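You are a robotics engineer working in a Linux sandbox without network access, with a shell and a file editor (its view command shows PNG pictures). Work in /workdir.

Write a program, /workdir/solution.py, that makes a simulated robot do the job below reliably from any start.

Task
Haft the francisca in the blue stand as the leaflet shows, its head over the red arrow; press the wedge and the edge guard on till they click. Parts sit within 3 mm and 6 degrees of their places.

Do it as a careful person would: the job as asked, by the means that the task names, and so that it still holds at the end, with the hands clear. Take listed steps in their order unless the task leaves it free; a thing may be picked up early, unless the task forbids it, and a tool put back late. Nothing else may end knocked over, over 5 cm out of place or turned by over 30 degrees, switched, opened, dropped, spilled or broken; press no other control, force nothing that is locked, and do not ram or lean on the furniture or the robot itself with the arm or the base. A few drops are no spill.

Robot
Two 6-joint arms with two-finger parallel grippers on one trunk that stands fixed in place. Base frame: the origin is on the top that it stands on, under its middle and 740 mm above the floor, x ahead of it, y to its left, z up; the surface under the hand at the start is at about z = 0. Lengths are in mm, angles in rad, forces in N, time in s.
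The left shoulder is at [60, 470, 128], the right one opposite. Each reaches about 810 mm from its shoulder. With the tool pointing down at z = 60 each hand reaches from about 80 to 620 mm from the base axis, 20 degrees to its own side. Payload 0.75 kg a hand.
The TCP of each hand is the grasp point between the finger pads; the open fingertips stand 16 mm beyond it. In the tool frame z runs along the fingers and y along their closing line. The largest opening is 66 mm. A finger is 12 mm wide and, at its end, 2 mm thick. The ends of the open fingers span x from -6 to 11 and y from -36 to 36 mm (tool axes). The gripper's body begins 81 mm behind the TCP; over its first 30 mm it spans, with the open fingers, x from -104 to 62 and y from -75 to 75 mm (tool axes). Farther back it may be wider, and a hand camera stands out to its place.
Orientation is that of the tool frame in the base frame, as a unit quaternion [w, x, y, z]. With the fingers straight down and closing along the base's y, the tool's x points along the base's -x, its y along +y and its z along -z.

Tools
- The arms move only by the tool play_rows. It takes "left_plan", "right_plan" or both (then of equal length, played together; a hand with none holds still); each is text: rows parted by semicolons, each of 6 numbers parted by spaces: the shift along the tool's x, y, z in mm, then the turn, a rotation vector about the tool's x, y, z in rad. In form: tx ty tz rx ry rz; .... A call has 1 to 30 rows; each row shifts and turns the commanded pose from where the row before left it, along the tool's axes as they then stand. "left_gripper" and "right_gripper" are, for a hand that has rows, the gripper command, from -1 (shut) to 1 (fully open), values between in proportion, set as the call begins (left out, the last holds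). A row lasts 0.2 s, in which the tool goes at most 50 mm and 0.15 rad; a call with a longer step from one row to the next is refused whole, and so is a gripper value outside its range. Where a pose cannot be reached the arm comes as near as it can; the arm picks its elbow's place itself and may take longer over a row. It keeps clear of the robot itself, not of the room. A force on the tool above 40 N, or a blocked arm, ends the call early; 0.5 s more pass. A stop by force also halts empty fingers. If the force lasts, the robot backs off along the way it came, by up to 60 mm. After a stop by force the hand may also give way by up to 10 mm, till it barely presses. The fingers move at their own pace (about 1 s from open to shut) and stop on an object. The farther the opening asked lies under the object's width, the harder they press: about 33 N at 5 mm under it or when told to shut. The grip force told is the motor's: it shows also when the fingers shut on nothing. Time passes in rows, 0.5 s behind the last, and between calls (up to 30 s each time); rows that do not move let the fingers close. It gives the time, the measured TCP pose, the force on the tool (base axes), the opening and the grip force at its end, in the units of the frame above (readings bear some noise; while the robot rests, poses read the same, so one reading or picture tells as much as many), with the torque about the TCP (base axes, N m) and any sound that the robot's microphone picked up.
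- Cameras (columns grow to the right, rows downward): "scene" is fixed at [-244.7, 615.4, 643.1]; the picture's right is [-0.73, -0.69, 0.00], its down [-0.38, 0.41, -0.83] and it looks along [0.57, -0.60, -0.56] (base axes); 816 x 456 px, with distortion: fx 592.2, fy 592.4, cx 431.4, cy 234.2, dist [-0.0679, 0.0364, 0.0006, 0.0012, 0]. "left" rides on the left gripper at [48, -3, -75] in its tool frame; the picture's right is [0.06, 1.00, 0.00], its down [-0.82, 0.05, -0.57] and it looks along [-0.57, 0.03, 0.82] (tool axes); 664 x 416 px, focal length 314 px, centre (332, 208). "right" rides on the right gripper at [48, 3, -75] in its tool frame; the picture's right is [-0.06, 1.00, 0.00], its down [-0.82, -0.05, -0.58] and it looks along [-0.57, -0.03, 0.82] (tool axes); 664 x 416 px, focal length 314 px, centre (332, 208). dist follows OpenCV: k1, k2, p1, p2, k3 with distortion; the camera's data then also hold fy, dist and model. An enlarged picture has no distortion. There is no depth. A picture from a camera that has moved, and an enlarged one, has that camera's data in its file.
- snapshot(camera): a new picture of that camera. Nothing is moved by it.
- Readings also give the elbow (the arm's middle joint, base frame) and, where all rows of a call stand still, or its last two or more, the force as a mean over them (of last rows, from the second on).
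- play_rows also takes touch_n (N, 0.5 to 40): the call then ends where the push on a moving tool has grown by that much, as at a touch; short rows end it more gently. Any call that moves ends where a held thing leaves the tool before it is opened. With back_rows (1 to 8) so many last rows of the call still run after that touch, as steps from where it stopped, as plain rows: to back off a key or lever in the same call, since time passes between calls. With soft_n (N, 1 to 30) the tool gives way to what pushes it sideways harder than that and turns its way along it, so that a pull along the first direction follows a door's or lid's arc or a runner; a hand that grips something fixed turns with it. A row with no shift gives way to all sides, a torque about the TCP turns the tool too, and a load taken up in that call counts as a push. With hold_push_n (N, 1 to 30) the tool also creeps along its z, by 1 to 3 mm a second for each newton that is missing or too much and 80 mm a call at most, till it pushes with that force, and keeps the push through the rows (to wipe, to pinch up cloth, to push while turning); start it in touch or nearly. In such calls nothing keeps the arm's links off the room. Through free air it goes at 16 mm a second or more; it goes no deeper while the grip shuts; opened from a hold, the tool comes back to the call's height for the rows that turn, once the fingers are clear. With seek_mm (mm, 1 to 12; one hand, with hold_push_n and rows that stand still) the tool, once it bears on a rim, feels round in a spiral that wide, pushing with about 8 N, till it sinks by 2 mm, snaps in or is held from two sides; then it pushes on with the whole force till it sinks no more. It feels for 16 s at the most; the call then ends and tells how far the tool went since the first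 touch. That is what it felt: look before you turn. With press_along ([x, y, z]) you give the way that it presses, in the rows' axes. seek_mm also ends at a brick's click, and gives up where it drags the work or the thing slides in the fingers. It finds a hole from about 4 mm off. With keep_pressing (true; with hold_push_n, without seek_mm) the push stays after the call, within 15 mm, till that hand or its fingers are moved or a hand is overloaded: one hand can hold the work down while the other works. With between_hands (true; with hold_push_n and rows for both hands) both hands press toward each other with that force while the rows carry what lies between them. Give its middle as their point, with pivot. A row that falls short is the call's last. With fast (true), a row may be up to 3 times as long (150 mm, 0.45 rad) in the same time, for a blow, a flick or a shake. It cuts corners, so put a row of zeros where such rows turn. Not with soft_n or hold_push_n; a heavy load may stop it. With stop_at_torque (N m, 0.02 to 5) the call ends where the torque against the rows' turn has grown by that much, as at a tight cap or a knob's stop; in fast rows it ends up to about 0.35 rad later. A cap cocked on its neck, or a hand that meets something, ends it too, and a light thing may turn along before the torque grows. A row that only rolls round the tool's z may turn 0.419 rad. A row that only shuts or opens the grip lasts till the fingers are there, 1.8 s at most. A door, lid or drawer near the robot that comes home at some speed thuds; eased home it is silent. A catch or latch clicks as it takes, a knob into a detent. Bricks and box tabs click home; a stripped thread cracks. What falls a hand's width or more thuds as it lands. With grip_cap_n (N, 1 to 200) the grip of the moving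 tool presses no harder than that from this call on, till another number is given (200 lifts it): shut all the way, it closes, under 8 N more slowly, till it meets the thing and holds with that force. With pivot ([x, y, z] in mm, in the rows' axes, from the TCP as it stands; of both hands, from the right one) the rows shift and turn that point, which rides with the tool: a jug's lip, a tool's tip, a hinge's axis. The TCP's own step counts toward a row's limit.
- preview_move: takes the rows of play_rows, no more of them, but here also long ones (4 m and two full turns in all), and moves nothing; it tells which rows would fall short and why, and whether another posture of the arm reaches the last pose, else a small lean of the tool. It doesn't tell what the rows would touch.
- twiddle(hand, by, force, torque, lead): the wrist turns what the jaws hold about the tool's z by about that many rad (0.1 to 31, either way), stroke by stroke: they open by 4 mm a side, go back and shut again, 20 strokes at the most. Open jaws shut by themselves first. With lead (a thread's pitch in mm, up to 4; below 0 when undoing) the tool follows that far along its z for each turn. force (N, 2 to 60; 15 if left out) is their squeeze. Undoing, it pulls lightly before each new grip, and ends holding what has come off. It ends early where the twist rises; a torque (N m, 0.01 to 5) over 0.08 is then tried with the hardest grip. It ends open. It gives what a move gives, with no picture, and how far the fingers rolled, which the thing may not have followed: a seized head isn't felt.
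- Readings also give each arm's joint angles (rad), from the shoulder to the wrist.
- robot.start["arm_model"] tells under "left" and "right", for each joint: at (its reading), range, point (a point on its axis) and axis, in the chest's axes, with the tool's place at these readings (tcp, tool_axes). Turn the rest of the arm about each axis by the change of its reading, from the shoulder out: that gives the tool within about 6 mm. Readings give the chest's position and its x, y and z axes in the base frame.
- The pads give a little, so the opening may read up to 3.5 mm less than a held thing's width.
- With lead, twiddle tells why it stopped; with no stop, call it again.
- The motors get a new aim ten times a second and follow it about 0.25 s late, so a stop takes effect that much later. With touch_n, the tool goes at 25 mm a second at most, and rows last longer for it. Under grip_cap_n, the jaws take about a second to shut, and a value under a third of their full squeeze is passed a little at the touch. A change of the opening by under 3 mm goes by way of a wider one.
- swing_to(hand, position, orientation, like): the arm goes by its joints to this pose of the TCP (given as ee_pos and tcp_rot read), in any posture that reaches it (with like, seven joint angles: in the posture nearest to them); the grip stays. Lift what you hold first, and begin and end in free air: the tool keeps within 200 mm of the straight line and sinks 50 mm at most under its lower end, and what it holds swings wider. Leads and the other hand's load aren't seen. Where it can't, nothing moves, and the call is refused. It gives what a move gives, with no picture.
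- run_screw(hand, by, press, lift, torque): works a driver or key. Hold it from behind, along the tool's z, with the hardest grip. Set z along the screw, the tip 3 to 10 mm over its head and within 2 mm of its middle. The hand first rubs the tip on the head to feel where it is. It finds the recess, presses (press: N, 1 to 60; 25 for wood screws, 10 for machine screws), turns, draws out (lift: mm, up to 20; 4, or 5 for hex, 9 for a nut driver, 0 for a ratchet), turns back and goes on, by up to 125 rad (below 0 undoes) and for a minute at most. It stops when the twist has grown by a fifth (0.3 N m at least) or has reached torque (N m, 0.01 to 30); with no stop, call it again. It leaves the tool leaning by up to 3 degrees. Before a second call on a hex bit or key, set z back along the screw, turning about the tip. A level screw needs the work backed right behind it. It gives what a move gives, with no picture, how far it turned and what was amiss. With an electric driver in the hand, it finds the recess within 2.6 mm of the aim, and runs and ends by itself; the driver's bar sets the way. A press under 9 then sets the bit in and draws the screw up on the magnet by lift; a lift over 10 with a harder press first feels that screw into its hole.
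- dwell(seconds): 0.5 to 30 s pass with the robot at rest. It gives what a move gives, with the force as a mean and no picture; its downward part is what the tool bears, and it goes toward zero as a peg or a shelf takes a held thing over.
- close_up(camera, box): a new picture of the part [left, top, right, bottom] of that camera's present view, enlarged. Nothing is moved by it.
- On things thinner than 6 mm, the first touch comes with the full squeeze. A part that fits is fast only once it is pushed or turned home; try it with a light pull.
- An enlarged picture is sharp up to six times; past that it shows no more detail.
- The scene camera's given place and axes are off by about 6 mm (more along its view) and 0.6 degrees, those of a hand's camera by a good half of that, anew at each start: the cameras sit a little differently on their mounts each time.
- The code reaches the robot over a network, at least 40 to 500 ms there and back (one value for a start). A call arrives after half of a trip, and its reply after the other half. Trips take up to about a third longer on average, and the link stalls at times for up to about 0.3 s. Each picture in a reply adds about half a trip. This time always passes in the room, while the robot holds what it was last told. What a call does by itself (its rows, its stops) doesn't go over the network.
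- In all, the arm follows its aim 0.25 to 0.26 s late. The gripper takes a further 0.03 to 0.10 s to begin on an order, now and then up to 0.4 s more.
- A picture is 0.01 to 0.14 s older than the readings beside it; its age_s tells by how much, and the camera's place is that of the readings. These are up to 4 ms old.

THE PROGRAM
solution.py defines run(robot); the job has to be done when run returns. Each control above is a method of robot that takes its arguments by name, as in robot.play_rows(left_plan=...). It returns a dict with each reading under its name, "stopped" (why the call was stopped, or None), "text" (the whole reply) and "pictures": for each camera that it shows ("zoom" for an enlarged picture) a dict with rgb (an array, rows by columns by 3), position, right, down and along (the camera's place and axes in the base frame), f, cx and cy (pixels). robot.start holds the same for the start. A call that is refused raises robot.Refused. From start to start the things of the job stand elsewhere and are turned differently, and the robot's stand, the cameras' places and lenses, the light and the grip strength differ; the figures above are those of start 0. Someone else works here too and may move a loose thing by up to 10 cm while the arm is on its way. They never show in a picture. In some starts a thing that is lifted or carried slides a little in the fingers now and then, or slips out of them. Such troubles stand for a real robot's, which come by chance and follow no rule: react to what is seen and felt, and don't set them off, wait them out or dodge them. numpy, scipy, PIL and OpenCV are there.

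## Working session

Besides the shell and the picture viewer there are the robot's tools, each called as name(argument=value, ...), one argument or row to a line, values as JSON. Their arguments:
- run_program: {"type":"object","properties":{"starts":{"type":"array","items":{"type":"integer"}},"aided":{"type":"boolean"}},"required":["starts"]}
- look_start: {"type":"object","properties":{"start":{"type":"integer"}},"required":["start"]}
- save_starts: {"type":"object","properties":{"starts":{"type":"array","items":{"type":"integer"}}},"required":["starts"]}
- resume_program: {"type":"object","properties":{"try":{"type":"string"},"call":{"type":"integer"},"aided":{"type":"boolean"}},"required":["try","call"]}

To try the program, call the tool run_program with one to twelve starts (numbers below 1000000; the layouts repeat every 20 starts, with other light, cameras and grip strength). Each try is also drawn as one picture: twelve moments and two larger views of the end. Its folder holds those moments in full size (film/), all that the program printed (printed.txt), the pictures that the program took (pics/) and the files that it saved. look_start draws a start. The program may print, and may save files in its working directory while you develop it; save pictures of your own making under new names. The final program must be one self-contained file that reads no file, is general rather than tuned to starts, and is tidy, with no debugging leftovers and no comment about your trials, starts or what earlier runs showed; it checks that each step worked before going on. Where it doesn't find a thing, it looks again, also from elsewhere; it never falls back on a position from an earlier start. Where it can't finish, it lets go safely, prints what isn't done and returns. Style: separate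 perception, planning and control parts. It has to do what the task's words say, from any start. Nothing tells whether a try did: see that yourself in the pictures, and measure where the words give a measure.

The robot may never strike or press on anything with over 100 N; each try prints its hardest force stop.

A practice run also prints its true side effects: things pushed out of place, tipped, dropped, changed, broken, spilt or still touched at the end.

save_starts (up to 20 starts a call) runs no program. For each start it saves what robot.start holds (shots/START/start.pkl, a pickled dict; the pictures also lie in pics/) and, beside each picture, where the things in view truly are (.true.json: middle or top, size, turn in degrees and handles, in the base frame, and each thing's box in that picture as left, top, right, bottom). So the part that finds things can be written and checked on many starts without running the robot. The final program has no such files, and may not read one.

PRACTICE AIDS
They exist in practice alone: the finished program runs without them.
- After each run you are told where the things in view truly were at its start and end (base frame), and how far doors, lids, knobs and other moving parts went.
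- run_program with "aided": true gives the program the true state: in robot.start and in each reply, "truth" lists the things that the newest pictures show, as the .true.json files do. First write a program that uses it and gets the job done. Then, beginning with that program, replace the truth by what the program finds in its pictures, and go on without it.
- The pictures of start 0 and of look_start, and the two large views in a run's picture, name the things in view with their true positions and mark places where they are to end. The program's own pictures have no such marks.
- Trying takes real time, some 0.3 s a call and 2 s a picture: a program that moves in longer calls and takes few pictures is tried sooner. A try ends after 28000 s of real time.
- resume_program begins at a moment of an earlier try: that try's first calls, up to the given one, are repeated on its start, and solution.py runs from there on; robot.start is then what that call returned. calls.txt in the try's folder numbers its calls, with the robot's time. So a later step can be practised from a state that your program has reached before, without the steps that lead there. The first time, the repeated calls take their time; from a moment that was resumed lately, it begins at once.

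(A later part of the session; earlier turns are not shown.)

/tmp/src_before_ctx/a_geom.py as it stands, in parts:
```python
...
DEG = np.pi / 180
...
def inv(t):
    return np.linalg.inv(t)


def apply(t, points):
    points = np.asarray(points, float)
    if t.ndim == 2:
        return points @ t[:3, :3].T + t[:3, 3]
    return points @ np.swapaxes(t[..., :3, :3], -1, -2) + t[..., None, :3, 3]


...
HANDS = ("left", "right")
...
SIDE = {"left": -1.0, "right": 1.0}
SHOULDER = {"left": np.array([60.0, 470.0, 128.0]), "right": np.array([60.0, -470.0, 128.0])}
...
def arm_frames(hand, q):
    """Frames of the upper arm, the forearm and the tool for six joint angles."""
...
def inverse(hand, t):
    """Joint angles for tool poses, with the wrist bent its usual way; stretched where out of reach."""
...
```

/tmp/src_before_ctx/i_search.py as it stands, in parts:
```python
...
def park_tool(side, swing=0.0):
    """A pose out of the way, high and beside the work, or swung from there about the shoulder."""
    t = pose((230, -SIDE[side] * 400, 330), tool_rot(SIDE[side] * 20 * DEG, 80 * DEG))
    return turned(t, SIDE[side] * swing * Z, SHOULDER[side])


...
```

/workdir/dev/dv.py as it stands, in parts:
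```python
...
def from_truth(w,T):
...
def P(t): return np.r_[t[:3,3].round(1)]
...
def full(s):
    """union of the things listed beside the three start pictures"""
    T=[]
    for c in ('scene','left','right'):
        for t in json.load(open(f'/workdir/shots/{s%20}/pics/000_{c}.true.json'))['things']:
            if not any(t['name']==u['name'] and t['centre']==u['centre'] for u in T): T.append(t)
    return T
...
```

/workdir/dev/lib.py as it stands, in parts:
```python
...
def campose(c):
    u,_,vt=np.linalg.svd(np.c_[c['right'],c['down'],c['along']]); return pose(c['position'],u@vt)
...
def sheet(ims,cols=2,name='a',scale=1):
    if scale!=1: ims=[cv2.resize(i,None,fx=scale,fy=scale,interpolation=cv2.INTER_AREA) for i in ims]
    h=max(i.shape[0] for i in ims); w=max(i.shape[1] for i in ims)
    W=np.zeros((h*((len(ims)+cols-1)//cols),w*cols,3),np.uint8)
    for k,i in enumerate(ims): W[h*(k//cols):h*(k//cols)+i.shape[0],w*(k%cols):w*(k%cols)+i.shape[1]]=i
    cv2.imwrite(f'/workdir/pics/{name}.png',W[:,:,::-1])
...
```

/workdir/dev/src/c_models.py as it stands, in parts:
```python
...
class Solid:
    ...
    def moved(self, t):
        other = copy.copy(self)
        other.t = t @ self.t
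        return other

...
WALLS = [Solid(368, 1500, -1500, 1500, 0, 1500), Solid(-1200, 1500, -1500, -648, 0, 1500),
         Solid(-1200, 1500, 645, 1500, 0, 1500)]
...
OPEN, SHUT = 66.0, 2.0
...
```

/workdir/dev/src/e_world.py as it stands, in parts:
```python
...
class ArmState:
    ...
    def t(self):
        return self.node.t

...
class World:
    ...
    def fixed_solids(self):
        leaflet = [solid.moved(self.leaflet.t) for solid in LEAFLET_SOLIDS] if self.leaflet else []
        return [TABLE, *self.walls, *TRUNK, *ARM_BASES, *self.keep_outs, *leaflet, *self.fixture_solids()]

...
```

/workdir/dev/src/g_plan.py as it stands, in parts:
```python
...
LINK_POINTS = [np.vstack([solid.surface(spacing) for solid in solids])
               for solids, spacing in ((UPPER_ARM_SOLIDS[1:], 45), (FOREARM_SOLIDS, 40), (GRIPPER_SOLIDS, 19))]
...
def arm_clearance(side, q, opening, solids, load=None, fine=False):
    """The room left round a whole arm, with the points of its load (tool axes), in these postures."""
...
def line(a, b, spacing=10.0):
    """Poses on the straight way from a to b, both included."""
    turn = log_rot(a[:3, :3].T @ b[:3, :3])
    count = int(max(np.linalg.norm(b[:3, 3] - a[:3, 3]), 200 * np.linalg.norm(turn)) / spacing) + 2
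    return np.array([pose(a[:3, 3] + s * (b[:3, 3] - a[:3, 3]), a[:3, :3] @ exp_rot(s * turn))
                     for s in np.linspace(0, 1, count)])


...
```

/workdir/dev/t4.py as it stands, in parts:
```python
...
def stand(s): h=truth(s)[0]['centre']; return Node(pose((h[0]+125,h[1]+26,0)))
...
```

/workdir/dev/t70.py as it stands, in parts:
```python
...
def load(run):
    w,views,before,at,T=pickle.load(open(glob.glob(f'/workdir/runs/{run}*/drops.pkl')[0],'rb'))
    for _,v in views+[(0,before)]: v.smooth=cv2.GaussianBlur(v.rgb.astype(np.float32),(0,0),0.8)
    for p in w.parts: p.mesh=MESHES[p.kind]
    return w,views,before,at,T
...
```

run_program(
  starts=[102,107],
)

```text
start 102: the program ran to its end; ended at 53 s after 40 calls; force stops 0; side effects: none; picture: runs/042_start102/film.png
truly, at the start (base frame, mm): short hickory haft middle [195.0, 54.0, 25.0], turned 0.0 degrees; brass grip ring middle [213.0, 253.0, 7.0], turned 121.0 degrees; leather grip middle [319.0, 168.0, 19.0], turned -33.0 degrees; brass grip ring middle [254.0, 89.0, 12.0], turned -11.0 degrees; copper collar middle [267.0, 36.0, 22.0], turned 34.0 degrees; blunt francisca head middle [350.0, -224.0, 73.0], turned 91.0 degrees; walnut wedge middle [265.0, -175.0, 32.0], turned -90.0 degrees; red leather edge guard middle [147.0, -265.0, 14.0], turned 86.0 degrees; leaflet middle [517.0, 294.0, 133.0], turned -93.0 degrees
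truly, at the end (base frame, mm): short hickory haft middle [195.0, 54.0, 25.0], turned 0.0 degrees; brass grip ring middle [213.0, 253.0, 7.0], turned 121.0 degrees; leather grip middle [319.0, 168.0, 19.0], turned -33.0 degrees; brass grip ring middle [254.0, 89.0, 12.0], turned -11.0 degrees; copper collar middle [267.0, 36.0, 22.0], turned 34.0 degrees; blunt francisca head middle [350.0, -224.0, 73.0], turned 91.0 degrees; walnut wedge middle [265.0, -175.0, 32.0], turned -90.0 degrees; red leather edge guard middle [147.0, -265.0, 14.0], turned 86.0 degrees; leaflet middle [517.0, 294.0, 133.0], turned -93.0 degrees
Trouble: the right arm finds no clear way
Trouble: the right arm finds no clear way
Trouble: the right arm finds no clear way
Trouble: the right arm finds no clear way
Trouble: the right arm finds no clear way
Not done: haft, ring, grip, ring, collar, head, wedge, guard

start 107: the program ran to its end; ended at 803 s after 402 calls; force stops 0; side effects: none; picture: runs/042_start107/film.png
truly, at the start (base frame, mm): short hickory haft middle [95.0, -46.0, 25.0], turned 0.0 degrees; brass grip ring middle [88.0, 324.0, 7.0], turned -33.0 degrees; leather grip middle [63.0, 252.0, 45.0], turned -164.0 degrees; brass grip ring middle [213.0, 202.0, 17.0], turned 115.0 degrees; copper collar middle [238.0, -89.0, 22.0], turned 146.0 degrees; blunt francisca head middle [250.0, -324.0, 73.0], turned 91.0 degrees; walnut wedge middle [164.0, -275.0, 32.0], turned -90.0 degrees; red leather edge guard middle [204.0, -207.0, 14.0], turned 6.0 degrees; leaflet middle [410.0, 190.0, 133.0], turned -97.0 degrees
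truly, at the end (base frame, mm): short hickory haft middle [215.0, -22.0, 112.0], turned 90.0 degrees; brass grip ring middle [215.0, -21.0, 31.0], turned 89.0 degrees; leather grip middle [215.0, -22.0, 83.0], turned -93.0 degrees; brass grip ring middle [215.0, -23.0, 135.0], turned 90.0 degrees; copper collar middle [215.0, -24.0, 205.0], turned 89.0 degrees; blunt francisca head middle [214.0, -74.0, 257.0], turned 84.0 degrees; walnut wedge middle [215.0, -25.0, 265.0], turned 89.0 degrees; red leather edge guard middle [213.0, -141.0, 254.0], turned 99.0 degrees; leaflet middle [410.0, 190.0, 133.0], turned -97.0 degrees
Trouble: the right arm was stopped: out of reach
The francisca is hafted.
```

```bash
cd /workdir; cat runs/042_start102/calls.txt | cut -c1-150; cat dev/src/k_control.py dev/src/g_plan.py; python - <<'E'
import json
for s in (7,1007,1027,2,1002,1022):
    try:
        T=json.load(open(f'/workdir/shots/{s}/pics/000_scene.true.json'))['things']; print(s,[(t['name'][-6:],t['centre']) for t in T if 'haft' in t['name'] or 'head' in t['name']])
    except Exception as e: print(s,e)
E
```

```text
1 1.6 s dwell
2 1.6 s snapshot
3 1.7 s snapshot
4 2.0 s snapshot
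5 2.9 s swing_to
6 4.7 s play_rows
7 5.4 s swing_to
8 7.6 s play_rows
9 10.2 s play_rows
10 13.0 s play_rows
11 13.1 s snapshot
12 19.0 s snapshot
13 21.9 s play_rows
14 21.9 s snapshot
15 22.9 s close_up
16 23.0 s close_up
17 23.1 s close_up
18 25.7 s play_rows
19 25.8 s snapshot
20 26.4 s close_up
21 26.6 s close_up
22 26.7 s close_up
23 30.7 s play_rows
24 30.8 s snapshot
25 31.5 s close_up
26 31.6 s close_up
27 31.7 s close_up
28 31.8 s close_up
29 34.8 s play_rows
30 34.9 s snapshot
31 35.5 s close_up
32 35.6 s close_up
33 38.3 s play_rows
34 44.6 s play_rows
35 44.6 s snapshot
36 45.6 s close_up
37 49.5 s play_rows
38 49.5 s snapshot
39 53.4 s play_rows
40 53.4 s snapshot


# ======================================================================================
# Control
# ======================================================================================

class Trouble(Exception):
    """A step did not work."""


class Joints:
    """How far each soft joint's aim has to lie from the angle that is wanted of it."""

    SAG = np.array([0, 0.62, 0.6, 0.8, 0.36, 0]) * DEG / 300
    LOAD = np.array([0, 0.51, 0.5, 1.6, 1.3, 0]) * DEG / 300
    FRICTION = np.array([0.3, 0.12, 0.17, 0.12, 0.12, 0.31]) * DEG
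    WEIGHT = {"head": 1.0, "haft": 0.25}

    def __init__(self, state):
        self.state, self.bias, self.drag, self.lead = state, np.zeros(6), np.zeros(6), np.zeros(6)

    def aim(self, q, lead):
        """The aim for angles q, with lead (-1 to 1) the way in which each joint is to overcome its friction."""
        side, held = self.state.side, self.state.held
        _, fore, tool = arm_frames(side, q)
        slopes = jacobian(side, q)
        elbow, wrist = (slopes[2] + cross(slopes[3:].T, point - tool[:3, 3])[:, 2]
                        for point in (fore[:3, 3], tool[:3, 3] - HAND_LENGTH * tool[:3, 2]))
        lever = np.r_[0, 0.6 * wrist[1:3] + 0.4 * slopes[2, 1:3] + [0.35 * elbow[1], 0], slopes[2, 3:]]
        sag = self.SAG * lever + self.LOAD * slopes[2] * (self.WEIGHT.get(held.kind, 0) if held else 0)
        return q + sag + self.bias + lead * np.maximum(self.FRICTION + 0.5 * np.abs(sag) + self.drag, 0)

    def aims(self, path):
        keep = np.exp(-np.abs(path[-1] - self.state.q).max() / 0.5)
        self.bias, self.drag, at, aims = self.bias * keep, self.drag * keep, self.state.q, []
        for q in path:
            moves = (np.abs(q - at) > 0.08 * DEG) | ((q - at) * self.lead > 0)
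            self.lead, at = np.where(moves, np.sign(q - at), 0), np.where(moves, q, at)
            aims.append(self.aim(at, self.lead))
        return aims

    def learn(self, wanted):
        short = np.abs(self.lead) * np.clip(wanted - self.state.q, -DEG, DEG)
        self.bias += 0.5 * short
        self.drag += 0.3 * short * self.lead


class Arm:
    """Drives one arm so that its tool truly gets where it is sent."""

    def __init__(self, robot, world, side):
        self.robot, self.world, self.side, self.state = robot, world, side, world.arms[side]
        self.joints = Joints(self.state)
        self.aim, self.aim_known = self.joints.aim(self.state.q, 0), False

    def note(self, reply):
        self.world.update(reply)
        self.world.sounds += re.findall(r"[a-z]+", str(reply.get("heard") or ""))
        return reply

    def anchor(self):
        """Tells the robot the commanded pose outright, which a stop leaves known only roughly."""
        if not self.aim_known:
            t, q = forward(self.side, self.aim), self.aim
            x, y, z, w = Rotation.from_matrix(t[:3, :3]).as_quat()
            with contextlib.suppress(self.robot.Refused):
                self.note(self.robot.swing_to(hand=self.side, position=t[:3, 3].tolist(), orientation=[w, x, y, z],
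                                              like=[*q[:2].tolist(), 0.0, *q[2:].tolist()]))
                self.aim_known = True

    def play(self, aims, speed):
        """Sends joint aims as rows of at most this length."""
        dense = np.vstack([joint_line(a, b, 0.01)[1:] for a, b in zip([self.aim, *aims], aims)])
        tools = forward(self.side, np.vstack([self.aim, dense]))
        shifts = np.linalg.norm(np.diff(tools[:, :3, 3], axis=0), axis=1)
        turns = Rotation.from_matrix(np.swapaxes(tools[:-1, :3, :3], 1, 2) @ tools[1:, :3, :3]).magnitude()
        way = np.cumsum(np.maximum(shifts / speed, turns / min(0.11, speed / 250)))
        marks = np.unique(np.r_[np.searchsorted(way, np.arange(1, way[-1])), len(way) - 1])
        marks = np.r_[marks, marks[-1], marks[-1]]
        for k in range(0, len(marks), 30):
            q = np.vstack([self.aim, dense[marks[k:k + 30]]])
            t = forward(self.side, q)
            rows = ";".join(" ".join("%.5f" % v for v in gap(a, b)) for a, b in zip(t, t[1:]))
            reply = self.note(self.robot.play_rows(**{self.side + "_plan": rows}))
            self.aim = q[-1]
            if reply["stopped"] or "out of reach" in reply["text"]:
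                self.aim, self.aim_known = self.joints.aim(self.state.q, 0), False
                raise Trouble("the %s arm was stopped: %s" % (self.side, reply["stopped"] or "out of reach"))
            if self.state.held and self.state.width < SHUT:
                raise Trouble("the %s has slipped out of the fingers" % self.state.held.kind)

    def follow(self, tools, speed, free=True):
        """Takes the tool through true poses. In free air the joints' ways are learnt from where it ends."""
        path = self.state.calibration.joints(np.asarray(tools))
        self.play(self.joints.aims(path), speed)
        if free:
            self.joints.learn(path[-1])

    def go(self, t, speed=15.0, free=True):
        """Moves the tool straight to t."""
        self.follow(line(self.state.t, t)[1:], speed, free)

    def settle(self, t, mm=1.0, tries=3):
        """Corrects the tool's pose till it is this near to t."""
        for _ in range(tries):
            shift, turn = distance(self.state.t, t)
            if shift > mm or turn > mm * DEG:
                self.go(t, 8.0)

    def relax(self):
        """Leaves the arm where it is, pressing on nothing."""
        self.joints.lead = np.zeros(6)
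        self.play([self.joints.aim(self.state.q, 0)], 8.0)

    def grip(self, opening):
        command = float(np.clip(2 * opening / OPEN - 1, -1, 1))
        self.note(self.robot.play_rows(**{self.side + "_plan": "0 0 0 0 0 0", self.side + "_gripper": command}))

    def obstacles(self):
        return self.world.solids(but=[self.state.held]) + self.world.arms[OTHER[self.side]].solids()

    def route(self, t):
        state, held = self.state, self.state.held
        load = apply(held.node.t, PART_POINTS[held.kind]) if held else None
        return Router(self.side, state.width, self.obstacles(), load).route(state.posture, inverse(self.side, t))

    def travel(self, *goals):
        """Takes the tool to the first of the goals to which there is a clear way."""
        q = next((q for q in map(self.route, goals) if q is not None), None)
        if q is None:
            raise Trouble("the %s arm finds no clear way" % self.side)
        self.anchor()
        self.follow(forward(self.side, q[1:]), 22.0 if self.state.held else 36.0)

    def park(self, swing=0.0):
        if distance(self.state.t, park_tool(self.side, swing))[0] > 60:
            self.travel(park_tool(self.side, swing))
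        if self.state.width < OPEN - 5 and not self.state.held:
            self.grip(OPEN)


def make_room(arms, side):
    """Gets the other arm out of this one's way, if need be by parking this one first."""
    try:
        arms[OTHER[side]].park()
    except Trouble:
        arms[side].park()
        arms[OTHER[side]].park()


# ======================================================================================
# Planning
# ======================================================================================

def finger_points():
    """Points on the finger at +y, as it stands when shut."""
    sections = [(16, -1, 8.8, 0, 1.3), (-34, -16, 19.3, 3.4, 21.7), (-49, -26, 32, 2.5, 26), (-81, -22, 25, 2.5, 26)]
    z, *limits = np.array(sections[::-1]).T
    points = []
    for at in (16, 12, 8, 3, -2, -8, -14, -21, -28, -35, -42, -49, -59, -70):
        x0, x1, y0, y1 = (np.interp(at, z, limit) for limit in limits)
        points += [(x, y, at) for x in np.linspace(x0, x1, 3 if at > -25 else 4) for y in (y0, y1)]
    return np.array(points)


FINGER_POINTS = finger_points()
LINK_POINTS = [np.vstack([solid.surface(spacing) for solid in solids])
               for solids, spacing in ((UPPER_ARM_SOLIDS[1:], 45), (FOREARM_SOLIDS, 40), (GRIPPER_SOLIDS, 19))]
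PART_POINTS = {kind: np.vstack([solid.surface(10) for solid in solids]) for kind, solids in SOLIDS.items()}
FAR = 30.0


def distances(points, solids, far=FAR):
    """Each point's least distance from the solids, up to far."""
    flat = points.reshape(-1, 3)
    least = np.full(len(flat), far)
    columns, low, high = np.ascontiguousarray(flat.T), flat.min(0), flat.max(0)
    for solid in solids:
        reach = np.abs(solid.t[:3, :3]) @ solid.half + far
        a, b = solid.t[:3, 3] - reach, solid.t[:3, 3] + reach
        if (a < high).all() and (b > low).all():
            near = np.nonzero((columns[2] < b[2]) & (columns[1] > a[1]) & (columns[1] < b[1])
                              & (columns[0] > a[0]) & (columns[0] < b[0]) & (columns[2] > a[2]))[0]
            least[near] = np.minimum(least[near], solid.distance(flat[near]))
    return least.reshape(points.shape[:-1])


def clearance(points, solids, far=FAR):
    return distances(points, solids, far).min(-1)


def hand_clearance(tools, opening, solids, fine=False):
    """The room left round a hand. In fine work a little room at the finger tips counts for more."""
    finger = FINGER_POINTS + np.multiply.outer(opening, Y / 2)[..., None, :]
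    gain = np.interp(FINGER_POINTS[:, 2], [-30, 12], [1.2, 4]) if fine else 1.0
    room = np.minimum(*((distances(apply(tools, finger * [1, s, 1]), solids) * gain).min(-1) for s in (1, -1)))
    return np.minimum(room, clearance(apply(tools, LINK_POINTS[2]), solids))


def arm_clearance(side, q, opening, solids, load=None, fine=False):
    """The room left round a whole arm, with the points of its load (tool axes), in these postures."""
    upper, fore, tool = arm_frames(side, q)
    links = np.concatenate([apply(upper, LINK_POINTS[0]), apply(fore, LINK_POINTS[1])], -2)
    room = np.minimum(hand_clearance(tool, opening, solids, fine), clearance(links, solids, FAR + 5) - 5)
    front = LINK_POINTS[2][LINK_POINTS[2][:, 2] > -150]
    if load is not None:
        room = np.minimum(room, clearance(apply(tool, load), solids))
        front = np.vstack([front, load[::4]])
    own = np.minimum(clearance(apply(inv(fore) @ tool, front), FOREARM_SOLIDS[:2]) * 3,
                     clearance(apply(inv(upper) @ tool, front), UPPER_ARM_SOLIDS))
    return np.where(joint_room(q) < 0, -FAR, np.minimum(room, own))


def line(a, b, spacing=10.0):
    """Poses on the straight way from a to b, both included."""
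    turn = log_rot(a[:3, :3].T @ b[:3, :3])
    count = int(max(np.linalg.norm(b[:3, 3] - a[:3, 3]), 200 * np.linalg.norm(turn)) / spacing) + 2
    return np.array([pose(a[:3, 3] + s * (b[:3, 3] - a[:3, 3]), a[:3, :3] @ exp_rot(s * turn))
                     for s in np.linspace(0, 1, count)])


def joint_line(a, b, spacing=0.05):
    return np.linspace(a, b, int(np.abs((b - a) * [1, 1, 0.8, 0.5, 0.5, 0.4]).max() / spacing) + 2)


def smooth(q):
    """Whether the joints follow a row of near poses without a leap or a limit."""
    return joint_room(q).min() >= 0 and np.abs(np.diff(q, axis=0)).max(initial=0) < 0.22


class Router:
    """Finds a way of one arm, in its joints, that keeps clear of the solids."""

    MARGIN = 27.0
    SHIFTS = np.array([np.outer(np.arange(0, 161, 10), unit(d)) for d in itertools.product((-1, 0, 1), repeat=3) if any(d)])

    def __init__(self, side, opening, solids, load=None):
        self.room = functools.partial(arm_clearance, side, opening=opening, solids=solids, load=load)
        self.side, self.random = side, np.random.default_rng(0)

    def free(self, a, b):
        """Whether a leg keeps the margin, which shrinks to the room that there is at the way's ends."""
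        q = joint_line(a, b)
        need = np.min([room - 1 + 60 * np.abs(q - end).max(1) for end, room in self.ends], 0)
        return bool((self.room(q) >= np.minimum(need, self.margin)).all())

    def route(self, start, goal):
        if self.room(goal[None])[0] < -5:
            return None
        start = np.clip(start, JOINT_LOW, JOINT_HIGH)
        for self.margin, legs in ((self.MARGIN, 0), (16.0, 0), (16.0, 3)):
            out, into = self.way_out(start, legs), self.way_out(goal, legs)[::-1]
            a, b = out[-1], into[0]
            self.ends = list(zip((a, b), self.room(np.array([a, b]))))
            corners = [a, b] if self.free(a, b) else self.search(a, b)
            if corners:
                corners = out[:-1] + self.shorten(corners) + into[1:]
                return np.vstack([joint_line(a, b) for a, b in zip(corners, corners[1:])])
        return None

    def way_out(self, q, legs):
        """Postures that lead from a tight spot to more room, in straight legs that lose hardly any."""
        path = [q]
        for _ in range(legs):
            ways = inverse(self.side, shifted(forward(self.side, path[-1]), self.SHIFTS))
            rooms = self.room(ways.reshape(-1, 6)).reshape(ways.shape[:2])
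            able = np.minimum.accumulate(rooms, 1) > rooms[:, :1] - 1.5
            able &= np.maximum.accumulate(np.abs(np.diff(ways, axis=1, prepend=ways[:, :1])).max(2), 1) < 0.22
            merit = np.where(able, np.minimum(rooms, self.MARGIN), -np.inf) - 0.05 * np.arange(rooms.shape[1])
            k, steps = np.unravel_index(merit.argmax(), merit.shape)
            path += list(ways[k, 1:steps + 1])
        return path

    def search(self, start, goal):
        """Grows a tree from either end, at first by lifting and backing the hand, till they meet."""
        trees = [[[start]], [[goal]]]
        hints = [(k, inverse(self.side, shifted(t, up * Z - back * t[:3, 2])))
                 for up, back in ((90, 0), (40, 70), (180, 40), (0, 120), (260, 0))
                 for k, t in enumerate(forward(self.side, np.array([start, goal])))]
        for n in range(400):
            k, q = hints[n] if n < len(hints) else (n % 2, None)
            branch = trees[k][0]
            if q is None:
                branch = trees[k][self.random.integers(len(trees[k]))]
                q = branch[-1] + self.random.normal(size=6) * [0.35, 0.3, 0.35, 0.7, 0.5, 0.7]
            q = np.clip(q, JOINT_LOW, JOINT_HIGH)
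            if self.room(q[None])[0] < self.margin or not self.free(branch[-1], q):
                continue
            trees[k].append(branch + [q])
            for other in sorted(trees[1 - k], key=lambda path: np.abs(path[-1] - q).sum())[:3]:
                if self.free(q, other[-1]):
                    return (trees[k][-1] + other[::-1])[::1 - 2 * k]
        return None

    def shorten(self, corners):
        kept, i = [corners[0]], 0
        while i < len(corners) - 1:
            i = next(j for j in range(len(corners) - 1, i, -1) if j == i + 1 or self.free(corners[i], corners[j]))
            kept.append(corners[i])
        return kept
7 [('y haft', [95.0, -46.0, 25.0]), ('a head', [250.0, -324.0, 73.0])]
1007 [('y haft', [95.0, -46.0, 25.0]), ('a head', [250.0, -324.0, 73.0])]
1027 [('y haft', [95.0, -46.0, 25.0]), ('a head', [250.0, -324.0, 73.0])]
2 [('y haft', [195.0, 54.0, 25.0]), ('a head', [350.0, -224.0, 73.0])]
1002 [('y haft', [195.0, 54.0, 25.0]), ('a head', [350.0, -224.0, 73.0])]
1022 [('y haft', [195.0, 54.0, 25.0]), ('a head', [350.0, -224.0, 73.0])]
```

View /workdir/runs/042_start102/film.png

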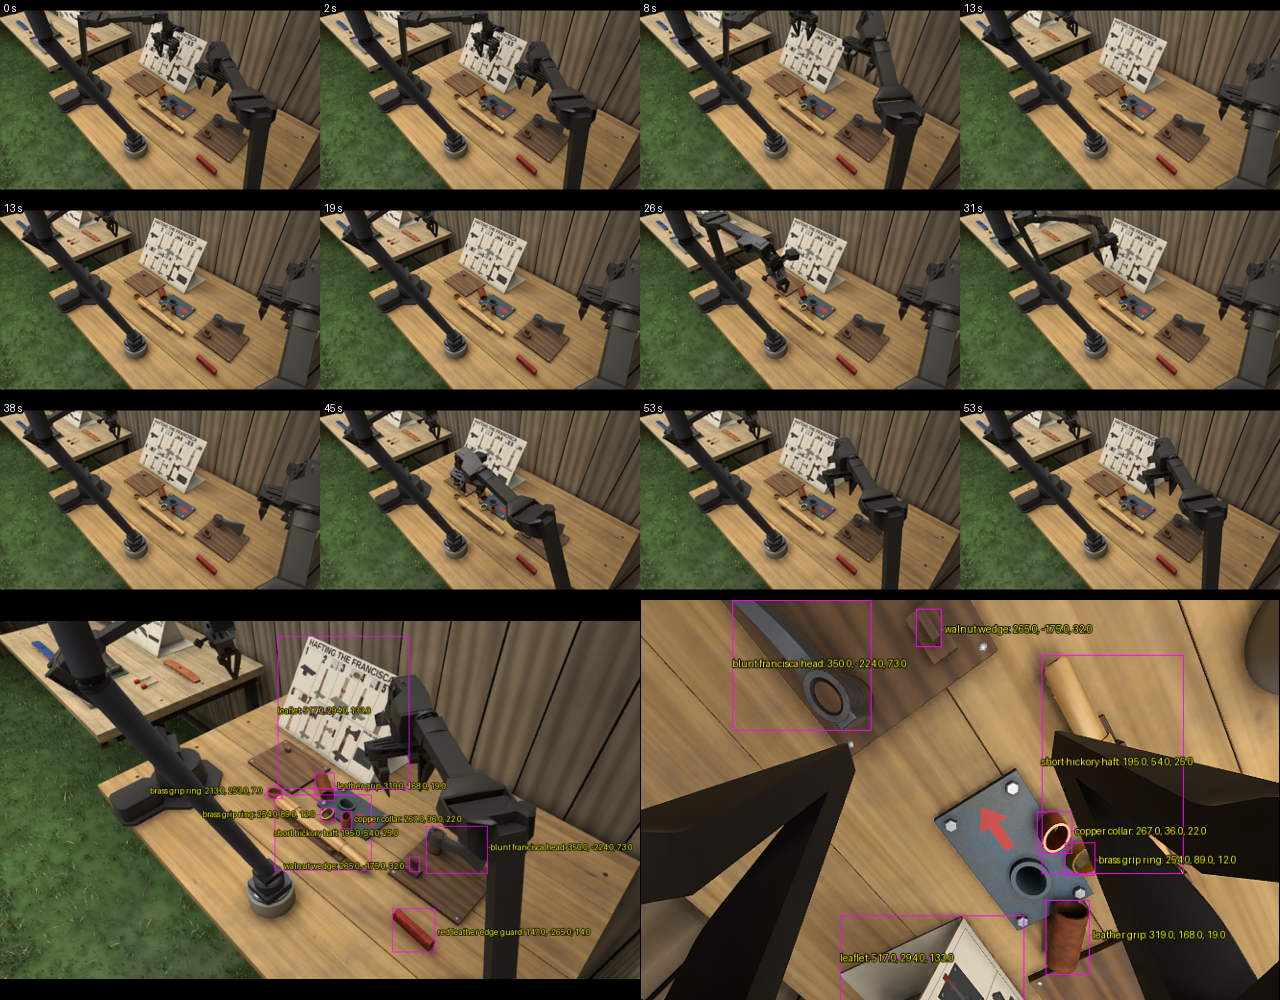

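```bash
cd /workdir; cat dev/src/e_world.py dev/src/i_search.py; grep -n "park_tool" -A12 dev/src/a_geom.py dev/src/c_models.py | head -40; grep -n "WALLS" dev/src/*.py
```

```text
# ======================================================================================
# What is known of the robot and the room
# ======================================================================================

class Calibration:
    """How a hand truly stands for its joint readings: a Kalman filter on its offsets.

    The state holds six joint offsets, the offset of the arm's base, that of the tool,
    and an offset of the tool that holds only near the posture at which it was seen.
    """

    SPREAD = np.r_[np.array([1.0, 1.0, 1.0, 2.5, 2.0, 3.0]) * DEG,
                   [6.0] * 3, [0.4 * DEG] * 3, [0.4] * 3, [0.3 * DEG] * 3, [0.8] * 3, [0.25 * DEG] * 3]

    def __init__(self, side):
        self.side, self.mean, self.cov = side, np.zeros(24), np.diag(self.SPREAD ** 2)

    def frames(self):
        shoulder = pose(SHOULDER[self.side])
        return step(shoulder, self.mean[6:12]) @ inv(shoulder), step(pose(), self.mean[12:18] + self.mean[18:])

    def tool(self, q):
        base, tool = self.frames()
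        return base @ forward(self.side, q + self.mean[:6]) @ tool

    def joints(self, t):
        base, tool = self.frames()
        return inverse(self.side, inv(base) @ t @ inv(tool)) - self.mean[:6]

    def slopes(self, q):
        t = self.tool(q)
        base = np.eye(6)
        base[:3, 3:] = cross(np.eye(3), t[:3, 3] - SHOULDER[self.side]).T
        own = np.kron(np.eye(2), t[:3, :3].T)
        return np.hstack([own @ jacobian(self.side, q + self.mean[:6]), own @ base, np.eye(6), np.eye(6)])

    def node(self, node, q):
        """Sets a node to the tool's pose, with its uncertainty."""
        slopes = self.slopes(q)
        node.t = node.prior = self.tool(q)
        node.info = np.linalg.inv(slopes @ self.cov @ slopes.T)

    def learn(self, node, q, covariance):
        """Takes over what a fit has made of the tool's node."""
        gain = self.cov @ self.slopes(q).T @ node.info
        self.mean = self.mean + gain @ gap(node.prior, node.t)
        self.cov = self.cov - gain @ (np.linalg.inv(node.info) - covariance) @ gain.T
        self.node(node, q)

    def travel(self, way, spread=1.0):
        """Lets the local offset fade over a way of the joints (rad)."""
        keep = np.r_[np.ones(18), np.full(6, np.exp(-way / 0.6))]
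        self.mean = self.mean * keep
        self.cov = self.cov * np.outer(keep, keep) + np.diag((1 - keep ** 2) * (spread * self.SPREAD) ** 2)


class ArmState:
    """An arm as it stands now: joint readings, true tool pose, opening, and what it holds."""

    def __init__(self, side, reading, picture):
        self.side, self.calibration, self.held, self.q = side, Calibration(side), None, None
        self.node, self.fingers = Node(pose()), [Node(pose()), Node(pose())]
        self.links = [Node(pose()), Node(pose()), self.node]
        self.tips = [Body(mesh, self.node, finger) for mesh, finger in zip(FINGER_TIPS, self.fingers)]
        self.roots = [Body(mesh, self.node, finger) for mesh, finger in zip(FINGER_ROOTS, self.fingers)]
        self.bodies = [Body(mesh, link) for mesh, link in zip(LINK_MESHES, self.links)]
        self.update(reading)
        self.told_mount = inv(forward(side, self.q)) @ camera_pose(picture)
        self.mount = Node(self.told_mount, 3, 0.3)

    def update(self, reading):
        w, x, y, z = reading[self.side + "_tcp_rot"]
        self.width = float(reading[self.side + "_gripper_width"])
        self.force = np.array(reading[self.side + "_force"], float)
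        self.move(pose(reading[self.side + "_ee_pos"], Rotation.from_quat([x, y, z, w]).as_matrix()))

    def move(self, told):
        q = inverse(self.side, told)
        if self.q is not None:
            self.calibration.travel(np.abs(q - self.q).max(), 2.5 if self.held and self.held.kind == "head" else 1.0)
        self.q = q
        self.calibration.node(self.node, q)
        self.links[0].t, self.links[1].t, _ = arm_frames(self.side, self.posture)
        for finger, sign in zip(self.fingers, (1, -1)):
            finger.t = pose((0, sign * self.width / 2, 0))

    @property
    def t(self):
        return self.node.t

    @property
    def doubt(self):
        """The spread (rad) of the tool's orientation."""
        return np.sqrt(np.diag(np.linalg.inv(self.node.info))[3:].max())

    @property
    def posture(self):
        """The joint angles at which a flawless arm would have its tool where this one's is."""
        return inverse(self.side, self.t)

    def solids(self):
        return arm_solids(self.side, self.t, self.width)

    def hold(self, part):
        """Takes a part to be between the pads, where it can slide and swivel but hardly turn otherwise."""
        part.put(part.t, [self.node])
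        part.node.expect(part.node.t, 2, [0.8, 4, 0.8], PAD)
        self.held = part

    def let_go(self):
        self.held.put(self.held.t)
        self.held = None


def arm_solids(side, tool, opening):
    half = opening / 2 + 24
    fingers = [Solid(-26, 32, -half, half, -81, -30), Solid(-12, 16, -half + 6, half - 6, -30, 16)]
    frames = (*arm_frames(side, inverse(side, tool))[:2], tool, tool)
    return [solid.moved(t) for t, solids in zip(frames, LINK_SOLIDS + (fingers,)) for solid in solids]


class Part(Body):
    """One of the things to be put together. Its pose hangs from the room, a hand or the part that carries it."""

    def __init__(self, kind, base, home, gates, out=Z):
        """Its seat is the pose home on a base, entered against out through openings at the distances in gates."""
        self.kind, self.node = kind, Node(pose())
        super().__init__(MESHES[kind], self.node)
        self.base, self.home, self.gates, self.out = base, home, gates, out
        self.paint, self.moves, self.failed_picks = self.mesh.paint[0], 0, []
        self.known = self.examined = self.fitted = False

    def put(self, t, parents=(), mm=1.0, deg=1.0):
        """Sets the part's pose in the room, from now on riding with the parents."""
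        self.chain, self.known = [*parents, self.node], True
        self.node.t = inv(chain_pose(parents)) @ t
        self.node.expect(self.node.t, mm, deg)

    def trade_places(self, other):
        """Swaps all that is known of where two like parts lie."""
        for name in ("node", "chain", "examined", "moves", "failed_picks"):
            mine, theirs = getattr(self, name), getattr(other, name)
            setattr(self, name, theirs)
            setattr(other, name, mine)

    def solids(self, t=None):
        return [solid.moved(self.t if t is None else t) for solid in SOLIDS[self.kind]]

    def seat(self, short=0.0):
        """The part's pose this far short of its seat, on its base as that stands or is going to."""
        pending = isinstance(self.base, Part) and not self.base.fitted
        return (self.base.seat() if pending else self.base.t) @ shifted(self.home, short * self.out)

    def twist(self):
        """How far the part is turned from its seat about its own z."""
        return gap(self.seat(), self.t)[5]

    def doubt_twist(self, deg):
        """Sets the prior's spread for the part's turn about its own z."""
        covariance = np.linalg.inv(self.node.info)
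        covariance[5], covariance[:, 5], covariance[5, 5] = 0, 0, (deg * DEG) ** 2
        self.node.info = np.linalg.inv(covariance)

    def relabel(self, symmetry):
        self.node.t = self.node.t @ symmetry
        self.node.prior = self.node.prior @ symmetry
        axes = np.kron(np.eye(2), symmetry[:3, :3])
        self.node.info = axes.T @ self.node.info @ axes

    def mount(self):
        """Takes the part to sit on its base, with the play that it has there."""
        self.put(self.seat(), self.base.chain)
        tilt = 0.8 if self.kind in ("haft", *CLICKING) else 2.0
        self.node.expect(self.node.t, 0.7 + 1.5 * self.out, [tilt, tilt, 0.8 if self.kind in CLICKING else 3])

    def accept(self):
        """Takes the part to be fitted. How an oval is turned shows too poorly from the side to be measured anew."""
        self.fitted = True
        if self.kind in OVALS:
            self.doubt_twist(0.7)
            self.node.prior = self.node.prior @ pose(rot=rot_z(self.twist()))


def assembly(stand):
    """The parts in the leaflet's order."""
    def on_haft(kind, z, levels):
        return Part(kind, haft, pose((0, 0, z)), [level - z - MESHES[kind].low[2] for level in levels])
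    haft = Part("haft", stand, pose((0, 0, -44), rot_z(-np.pi / 2)), [60.0])
    sleeves = [on_haft(kind, z, (HAFT_TIP, HAFT_SHOULDER)) for kind, z in (("ring", 75), ("grip", 127), ("ring", 179))]
    collar, head, wedge = (on_haft(kind, z, [HAFT_TIP]) for kind, z in (("collar", 249.5), ("head", 263.5), ("wedge", 287)))
    return [haft, *sleeves, collar, head, wedge, Part("guard", head, pose((116, 0, 39), rot_y(np.pi / 2)), [19.0], X)]


class World:
    def __init__(self, reading, pictures):
        self.arms = {side: ArmState(side, reading, pictures[side]) for side in HANDS}
        self.scene = Node(camera_pose(pictures["scene"]), 10, 0.8)
        self.stand, self.leaflet, self.unknown, self.sounds = Node(pose()), None, [], []
        self.fixtures = [Body(mesh, self.stand) for mesh in FIXTURES.values()]
        self.trunk, self.keep_outs, self.walls = Body(TRUNK_MESH), WIDE_KEEP_OUTS, []
        self.parts = assembly(self.fixtures[0])

    def update(self, reading):
        for arm in self.arms.values():
            arm.update(reading)

    def known_parts(self, but=()):
        return [part for part in self.parts if part.known and part not in but]

    def fitted_parts(self):
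        return [part for part in self.parts if part.fitted]

    def bodies(self):
        return self.known_parts() + self.fixtures

    def explained(self, view, paint):
        """The known things that could be taken in a view for a part of this paint, or hide it."""
        alike = {RED: [Body(ARROW, self.stand)], WALNUT: self.fixtures[1:], STEEL: view.blockers}
        return self.known_parts() + alike.get(paint, [])

    def fixture_solids(self):
        return [solid.moved(self.stand.t) for solid in FIXTURE_SOLIDS]

    def fixed_solids(self):
        leaflet = [solid.moved(self.leaflet.t) for solid in LEAFLET_SOLIDS] if self.leaflet else []
        return [TABLE, *self.walls, *TRUNK, *ARM_BASES, *self.keep_outs, *leaflet, *self.fixture_solids()]

    def ground(self, points):
        """The height of the table or fixture under each point."""
        heights = np.zeros(len(points))
        for solid in self.fixture_solids():
            top = solid.t[2, 3] + solid.half[2]
            heights = np.maximum(heights, top * (solid.distance(points * [1, 1, 0] + (top - 1) * Z) < 0))
        return heights

    def solids(self, but=()):
        return self.fixed_solids() + self.unknown + [s for part in self.known_parts(but) for s in part.solids()]

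    def blockers(self, camera):
        """What may stand in a camera's sight, other than the things of the job."""
        found = [self.trunk] + ([self.leaflet] if self.leaflet else [])
        for side, arm in self.arms.items():
            found += arm.tips + arm.roots + (arm.bodies[:2] if side == camera else arm.bodies)
        return found


def camera_pose(picture):
    u, _, v = np.linalg.svd(np.c_[picture["right"], picture["down"], picture["along"]])
    return pose(picture["position"], u @ v)


UNSEEN_THINGS, UNSEEN_LEAFLET = Solid(-100, 700, -600, 600, 0, 105), Solid(290, 700, -600, 600, 0, 275)


def watch_tools(arm, carry, solids, across=None):
    """Tool poses from which the idle hand sees a part go in: along the closing line unless across another one."""
    sights = [carry.mouth(carry.goal(gate)).mean(0) for gate in carry.gates]
    ghosts = [solid for tool in [*line(carry.tool(carry.hover), carry.tool(0), 60), carry.place_corners()[-1]]
              for solid in arm_solids(carry.side, tool, OPEN / 2)]
    along = carry.tool(0)[:3, 1] if across is None else None
    return viewpoints(arm, sights, solids + ghosts, across, along, rise=0.45 * (carry.part.kind in TUBES))


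def raised_tool(arm):
    """A pose above everything on the table, as straight above the tool as the joints allow."""
    home = unit((SHOULDER[arm.side] - arm.t[:3, 3]) * [1, 1, 0])
    tools = shifted(arm.t, np.outer(np.arange(0, 200, 10), home) + (335 - arm.t[2, 3]) * Z)
    return tools[np.argmax(joint_room(inverse(arm.side, tools)) > 0)]


def park_tool(side, swing=0.0):
    """A pose out of the way, high and beside the work, or swung from there about the shoulder."""
    t = pose((230, -SIDE[side] * 400, 330), tool_rot(SIDE[side] * 20 * DEG, 80 * DEG))
    return turned(t, SIDE[side] * swing * Z, SHOULDER[side])


def calibration_tools(arm, stand):
    """For each of some unlike postures, tool poses from which the stand is in view."""
    sign = SIDE[arm.side]
    return [camera_tools(arm, stand[:3, 3] + [-20, -sign * aside, 0], (350, 300, 260), [pitch * DEG],
                         sign * np.array([heading, heading + 15, heading - 15]) * DEG)
            for heading, pitch, aside in ((60, 95, 0), (15, 75, 0), (100, 65, 0), (60, 105, 170))]


class Coverage:
    """How much each spot of the table still needs to be looked at."""

    def __init__(self, world, middle, radius):
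        grid = np.array([(x, y, 20.0) for x in range(-60, 661, 30) for y in range(-570, 571, 30)])
        self.spots = grid[distances(grid, world.fixed_solids()) > 5]
        self.need = np.exp(-(np.linalg.norm(self.spots - middle, axis=1) / radius) ** 4)

    def worth(self, eyes):
        """How good a look at each spot a camera at each of these places can have."""
        rays = eyes[:, None] - self.spots
        ranges = np.linalg.norm(rays, axis=2)
        return np.clip((750 - ranges) / 300, 0, 1) * np.clip(rays[..., 2] / ranges * 2.5 - 0.8, 0, 1)

    def mark(self, view, bodies):
        self.need *= 1 - 0.85 * self.worth(view.t[None, :3, 3])[0] * view.shows(self.spots, bodies, 15)

    def tools(self, arm, solids):
        """The tool poses from which a hand's camera sees most of what is needed, and how much that is."""
        places = np.array(list(itertools.product(range(40, 541, 70), range(-490, 491, 70), (220, 300))), float)
        out = places - SHOULDER[arm.side]
        tools = np.vstack([pose(places, tool_rot(np.arctan2(out[:, 1], out[:, 0]), pitch * DEG, roll * DEG))
                           for pitch in (70, 90, 110) for roll in (-60, 0, 60)])
        tools = tools[joint_room(inverse(arm.side, tools)) > 0.1]
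        cameras = tools @ arm.mount.t
        local = apply(inv(cameras), self.spots)
        u, v = np.moveaxis(local[..., :2] / np.maximum(local[..., 2:], 1), -1, 0)
        free = (np.abs(v) < 0.58) & (np.abs(u) < np.where(v < -0.3, 0.95, 0.33 + 0.35 * v))
        gain = (free * self.worth(cameras[:, :3, 3])) @ self.need
        best = np.argsort(-gain)[:80]
        best = best[arm_clearance(arm.side, inverse(arm.side, tools[best]), OPEN, solids) > 25][:6]
        return list(tools[best]), gain[best].max(initial=0)
dev/src/c_models.py:157:WALLS = [Solid(368, 1500, -1500, 1500, 0, 1500), Solid(-1200, 1500, -1500, -648, 0, 1500),
dev/src/l_survey.py:23:                world.walls = [wall.moved(world.stand.t) for wall in WALLS]
```

```bash
cd /workdir/dev; sed -n 135,175p src/c_models.py; cat > t87.py <<'E'
from dv import *
for s in range(20):
    st=pickle.load(open(f'../shots/{s%20}/start.pkl','rb')); w=World(st,st['pictures']); from_truth(w,full(s)); 
    out=[]
    for side in HANDS:
        for sw in (0,30,60):
            q=inverse(side,park_tool(side,sw*DEG))[None]
            out.append((round(float(arm_clearance(side,q,OPEN,[x.moved(w.stand.t) for x in WALLS])[0])),round(float(arm_clearance(side,q,OPEN,w.fixed_solids())[0]))))
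    print(s,P(w.stand.t).round(),round(np.arctan2(w.stand.t[1,0],w.stand.t[0,0])/DEG,1),P(w.leaflet.t).round() if w.leaflet else None,out)
E
python t87.py; grep -n "def from_truth" -A25 dv.py
```

```text
TUBES, CLICKING = ("ring", "grip", "collar"), ("wedge", "guard")
OVALS = ("haft", *TUBES)
HALF_TURNS = [pose(), pose(rot=rot_z(np.pi)), pose(rot=rot_x(np.pi)), pose(rot=rot_y(np.pi))]
SYMMETRIES = {"haft": HALF_TURNS[:2], "ring": HALF_TURNS, "grip": HALF_TURNS, "collar": HALF_TURNS,
              "head": HALF_TURNS[:1], "wedge": HALF_TURNS[:2], "guard": HALF_TURNS[:2]}
FIXTURE_SOLIDS = [
    Solid(-50, 50, -115, 60, -20, 8), rod(21.3, 25.8, 0, 15.8),
    *(rod(7, 7, 0, 12.8, pose((x, y, 0))) for x in (-37, 37) for y in (-102, 47)),
    Solid(-70, 80, 140, 340, -20, 10), rod(8, 11.5, 0, 24, pose((45, 290.5, 0))),
    Solid(-90, 80, -405, -215, -20, 10), Solid(-62, -38, -275, -235, 0, 23.6),
    rod(13.8, 18, 0, 34.3, pose((35, -255, 0))), rod(8.5, 12.5, 0, 70, pose((35, -255, 0))),
    Solid(-144, -96, -114.5, 92, -20, 4), Solid(-144, -96, -87.5, -72.5, 0, 20.5), Solid(-144, -96, 77.5, 92.5, 0, 20.5),
]
PLACES = {"haft": pose((-120, 130, 25), rot_x(np.pi / 2) @ rot_z(0.21)),
          "head": pose((35, -255, 34.5), rot_z(-np.pi / 2)), "wedge": pose((-50, -255, 10), rot_z(-np.pi / 2))}

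PANEL = pose((0, -96.4, 6.1), rot_x(-0.522))
LEAFLET = Mesh(box(-211, 211, 0, 1, 0, 293.5, PAPER, PANEL))
LEAFLET_SOLIDS = [Solid(-211, 211, 0, 40, -7, 294, place=PANEL), Solid(-211, 211, -60, 97, 0, 60),
                  Solid(-211, 211, 20, 97, 0, 200)]

TABLE = Solid(-900, 1500, -1500, 1500, -400, 0)
WALLS = [Solid(368, 1500, -1500, 1500, 0, 1500), Solid(-1200, 1500, -1500, -648, 0, 1500),
         Solid(-1200, 1500, 645, 1500, 0, 1500)]
TRUNK = [rod(50, 50, 0, 44), Solid(-36, 36, -36, 36, 44, 100, 15), rod(24, 24, 0, 700, pose((-3, 0, 103), rot_y(-19 * DEG)))]
ARM_BASES = [solid.moved(pose(SHOULDER[hand] * [1, 1, 0])) for hand in HANDS
             for solid in (rod(107, 107, 0, 6), rod(72, 72, 0, 80), Solid(-205, 0, -60, 60, 0, 58))]
WIDE_KEEP_OUTS, TIGHT_KEEP_OUTS = ([rod(radius, radius, 0, 95, pose(SHOULDER[hand] * [1, 1, 0])) for hand in HANDS]
                                   for radius in (118, 103))

UPPER_ARM_SOLIDS = [Solid(-32, 32, -50, 50, -45, 70), Solid(-18, 18, -19, 19, 70, 250), Solid(-22, 75, -38, 38, 250, 322)]
FOREARM_SOLIDS = [Solid(-22, 22, -38, 38, -20, 70), Solid(-20, 20, -24, 24, 70, 230), Solid(-30, 30, -36, 36, 230, 320)]
GRIPPER_SOLIDS = [Solid(-28, 30, -75, 75, -108, -81), Solid(-32, 32, -32, 32, -200, -108),
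                  Solid(-104, -55, -26, 26, -147, -100, 8), Solid(-55, -30, -15, 15, -150, -115),
                  Solid(30, 64, -13, 13, -93, -69)]
LINK_SOLIDS = (UPPER_ARM_SOLIDS, FOREARM_SOLIDS, GRIPPER_SOLIDS)
LINK_MESHES = [Mesh(*(solid.shell() for solid in solids)) for solids in LINK_SOLIDS]
TRUNK_MESH = Mesh(*(solid.shell() for solid in TRUNK + ARM_BASES))
TRUNK_FOOT = Mesh(turned_shell([(50, 50, 0), (50, 50, 43)], STEEL))
OPEN, SHUT = 66.0, 2.0
PAD = np.array([3.5, 0.0, 8.0])
0 [315. -20.   0.] 0.0 [564. 240.   0.] [(30, 30), (-37, 30), (-58, 30), (30, 30), (6, 30), (-15, 30)]
1 [365.  30.   0.] 0.0 [614. 290.   0.] [(30, 30), (13, 30), (-8, 30), (28, 30), (-44, 30), (-65, 30)]
2 [315.  80.   0.] 0.0 [517. 294.   0.] [(30, 30), (30, 30), (30, 30), (-22, 30), (-94, 30), (-115, 30)]
3 [265. -20.   0.] 0.0 [469. 259.   0.] [(30, 30), (-37, 30), (-58, 30), (30, 30), (6, 30), (-15, 30)]
4 [265.  30.   0.] 0.0 [490. 281.   0.] [(30, 30), (13, 30), (-8, 30), (28, 30), (-44, 30), (-65, 30)]
5 [365.  30.   0.] 0.0 [595. 277.   0.] [(30, 30), (13, 30), (-8, 30), (28, 30), (-44, 30), (-65, 30)]
6 [315. -20.   0.] 0.0 [545. 307.   0.] [(30, 30), (-37, 30), (-58, 30), (30, 30), (6, 30), (-15, 30)]
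7 [215. -20.   0.] 0.0 [410. 190.   0.] [(30, 30), (-37, 30), (-58, 30), (30, 30), (6, 30), (-15, 30)]
8 [215. -20.   0.] 0.0 [464. 240.   0.] [(30, 30), (-37, 30), (-58, 30), (30, 30), (6, 30), (-15, 30)]
9 [265.  30.   0.] 0.0 [514. 290.   0.] [(30, 30), (13, 30), (-8, 30), (28, 30), (-44, 30), (-65, 30)]
10 [215. -20.   0.] 0.0 [407. 303.   0.] [(30, 30), (-37, 30), (-58, 30), (30, 30), (6, 30), (-15, 30)]
11 [315.  80.   0.] 0.0 [564. 340.   0.] [(30, 30), (30, 30), (30, 30), (-22, 30), (-94, 30), (-115, 30)]
12 [265.  30.   0.] 0.0 [496. 347.   0.] [(30, 30), (13, 30), (-8, 30), (28, 30), (-44, 30), (-65, 30)]
13 [315. -20.   0.] 0.0 [541. 230.   0.] [(30, 30), (-37, 30), (-58, 30), (30, 30), (6, 30), (-15, 30)]
14 [365. -20.   0.] 0.0 [597. 252.   0.] [(30, 30), (-37, 30), (-58, 30), (30, 30), (6, 30), (-15, 30)]
15 [265.  80.   0.] 0.0 [481. 216.   0.] [(30, 30), (30, 30), (30, 30), (-22, 30), (-94, 30), (-115, 30)]
16 [215. -20.   0.] 0.0 [430. 292.   0.] [(30, 30), (-37, 30), (-58, 30), (30, 30), (6, 30), (-15, 30)]
17 [315.  80.   0.] 0.0 [542. 405.   0.] [(30, 30), (30, 30), (30, 30), (-22, 30), (-94, 30), (-115, 30)]
18 [315.  30.   0.] 0.0 [554. 250.   0.] [(30, 30), (13, 30), (-8, 30), (28, 30), (-44, 30), (-65, 30)]
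19 [365.  80.   0.] 0.0 [546. 380.   0.] [(30, 30), (30, 30), (30, 30), (-22, 30), (-94, 30), (-115, 30)]
6:def from_truth(w,T):
7-    h=[t for t in T if 'haft' in t['name']][0]['centre']; w.stand.t=pose(np.array(h)+[120,26,-25])
8-    for k in PLACES: part(w,k).put(w.stand.t@PLACES[k],mm=2,deg=4)
9-    rings=[w.parts[1],w.parts[3]]
10-    for t in T:
11-        k=t['name'].split()[-1]
12-        if k=='leaflet': w.leaflet=Body(LEAFLET,Node(pose(t['centre'][:2]+[0],rot_z(t['yaw']*DEG))))
13-        elif k not in PLACES:
14-            p=rings.pop(0) if k=='ring' else part(w,k); p.put(pose(t['centre'],rot_z(t['yaw']*DEG)@rot_x(t['tilt']*DEG)),mm=2,deg=4)
15-class Rec:
16-    """records calls for replay"""
17-    def __init__(s,robot):
18-        s.r=robot; s.start=robot.start; s.Refused=robot.Refused; s.f=open('log.pkl','wb'); s.n=0; s.put('start',{},robot.start)
19-    def put(s,n,k,r):
20-        d=dict(r); d['pictures']={c:{**{a:b for a,b in p.items() if a!='rgb'},'png':cv2.imencode('.png',p['rgb'])[1]} for c,p in d.get('pictures',{}).items()}
21-        pickle.dump((n,k,d),s.f); s.f.flush(); s.last=r
22-    def __getattr__(s,n):
23-        def f(**k):
24-            r=getattr(s.r,n)(**k); s.n+=1; s.put(n,k,r); return r
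25-        return f
26-def readlog(path):
27-    f=open(path,'rb'); L=[]
28-    while True:
29-        try: n,k,d=pickle.load(f)
30-        except EOFError: return L
31-        L.append((n,k,d))
```

```bash
cd /workdir/dev; cat > t88.py <<'E'
from dv import *
print(SIDE,SHOULDER)
for side in HANDS:
    for sw in (0,30,60):
        t=park_tool(side,sw*DEG); q=inverse(side,t); fr=arm_frames(side,q)
        print(side,sw,P(t).round(),[(apply(f,p)[:,1].min().round(),apply(f,p)[:,1].max().round()) for f,p in zip(fr,LINK_POINTS)])
ims=[]
for s in (2,19,11,0):
    st=pickle.load(open(f'../shots/{s}/start.pkl','rb')); w=World(st,st['pictures']); from_truth(w,full(s)); p=st['pictures']['scene']; im=p['rgb'].copy()
    T=campose(p)
    def pr(x): 
        l=apply(inv(T),np.array(x,float)); return (int(p['f']*l[0]/l[2]+p['cx']),int(p['f']*l[1]/l[2]+p['cy']))
    o=P(w.stand.t)
    for a,b in (((368,600,0),(368,-648,0)),((368,-648,0),(-400,-648,0)),((368,-648,0),(368,-648,500))):
        cv2.line(im,pr(o+a),pr(o+b),(0,255,0),1)
    ims.append(im)
sheet(ims,2)
E
python t88.py
```

```text
{'left': -1.0, 'right': 1.0} {'left': array([ 60., 470., 128.]), 'right': array([  60., -470.,  128.])}
left 0 [230. 400. 330.] [(np.float64(463.0), np.float64(585.0)), (np.float64(367.0), np.float64(565.0)), (np.float64(325.0), np.float64(487.0))]
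left 30 [172. 324. 330.] [(np.float64(479.0), np.float64(657.0)), (np.float64(305.0), np.float64(615.0)), (np.float64(246.0), np.float64(410.0))]
left 60 [ 84. 288. 330.] [(np.float64(494.0), np.float64(678.0)), (np.float64(287.0), np.float64(626.0)), (np.float64(202.0), np.float64(368.0))]
right 0 [ 230. -400.  330.] [(np.float64(-585.0), np.float64(-463.0)), (np.float64(-565.0), np.float64(-367.0)), (np.float64(-487.0), np.float64(-325.0))]
right 30 [ 172. -324.  330.] [(np.float64(-657.0), np.float64(-479.0)), (np.float64(-615.0), np.float64(-305.0)), (np.float64(-410.0), np.float64(-246.0))]
right 60 [  84. -288.  330.] [(np.float64(-678.0), np.float64(-494.0)), (np.float64(-626.0), np.float64(-287.0)), (np.float64(-368.0), np.float64(-202.0))]
```

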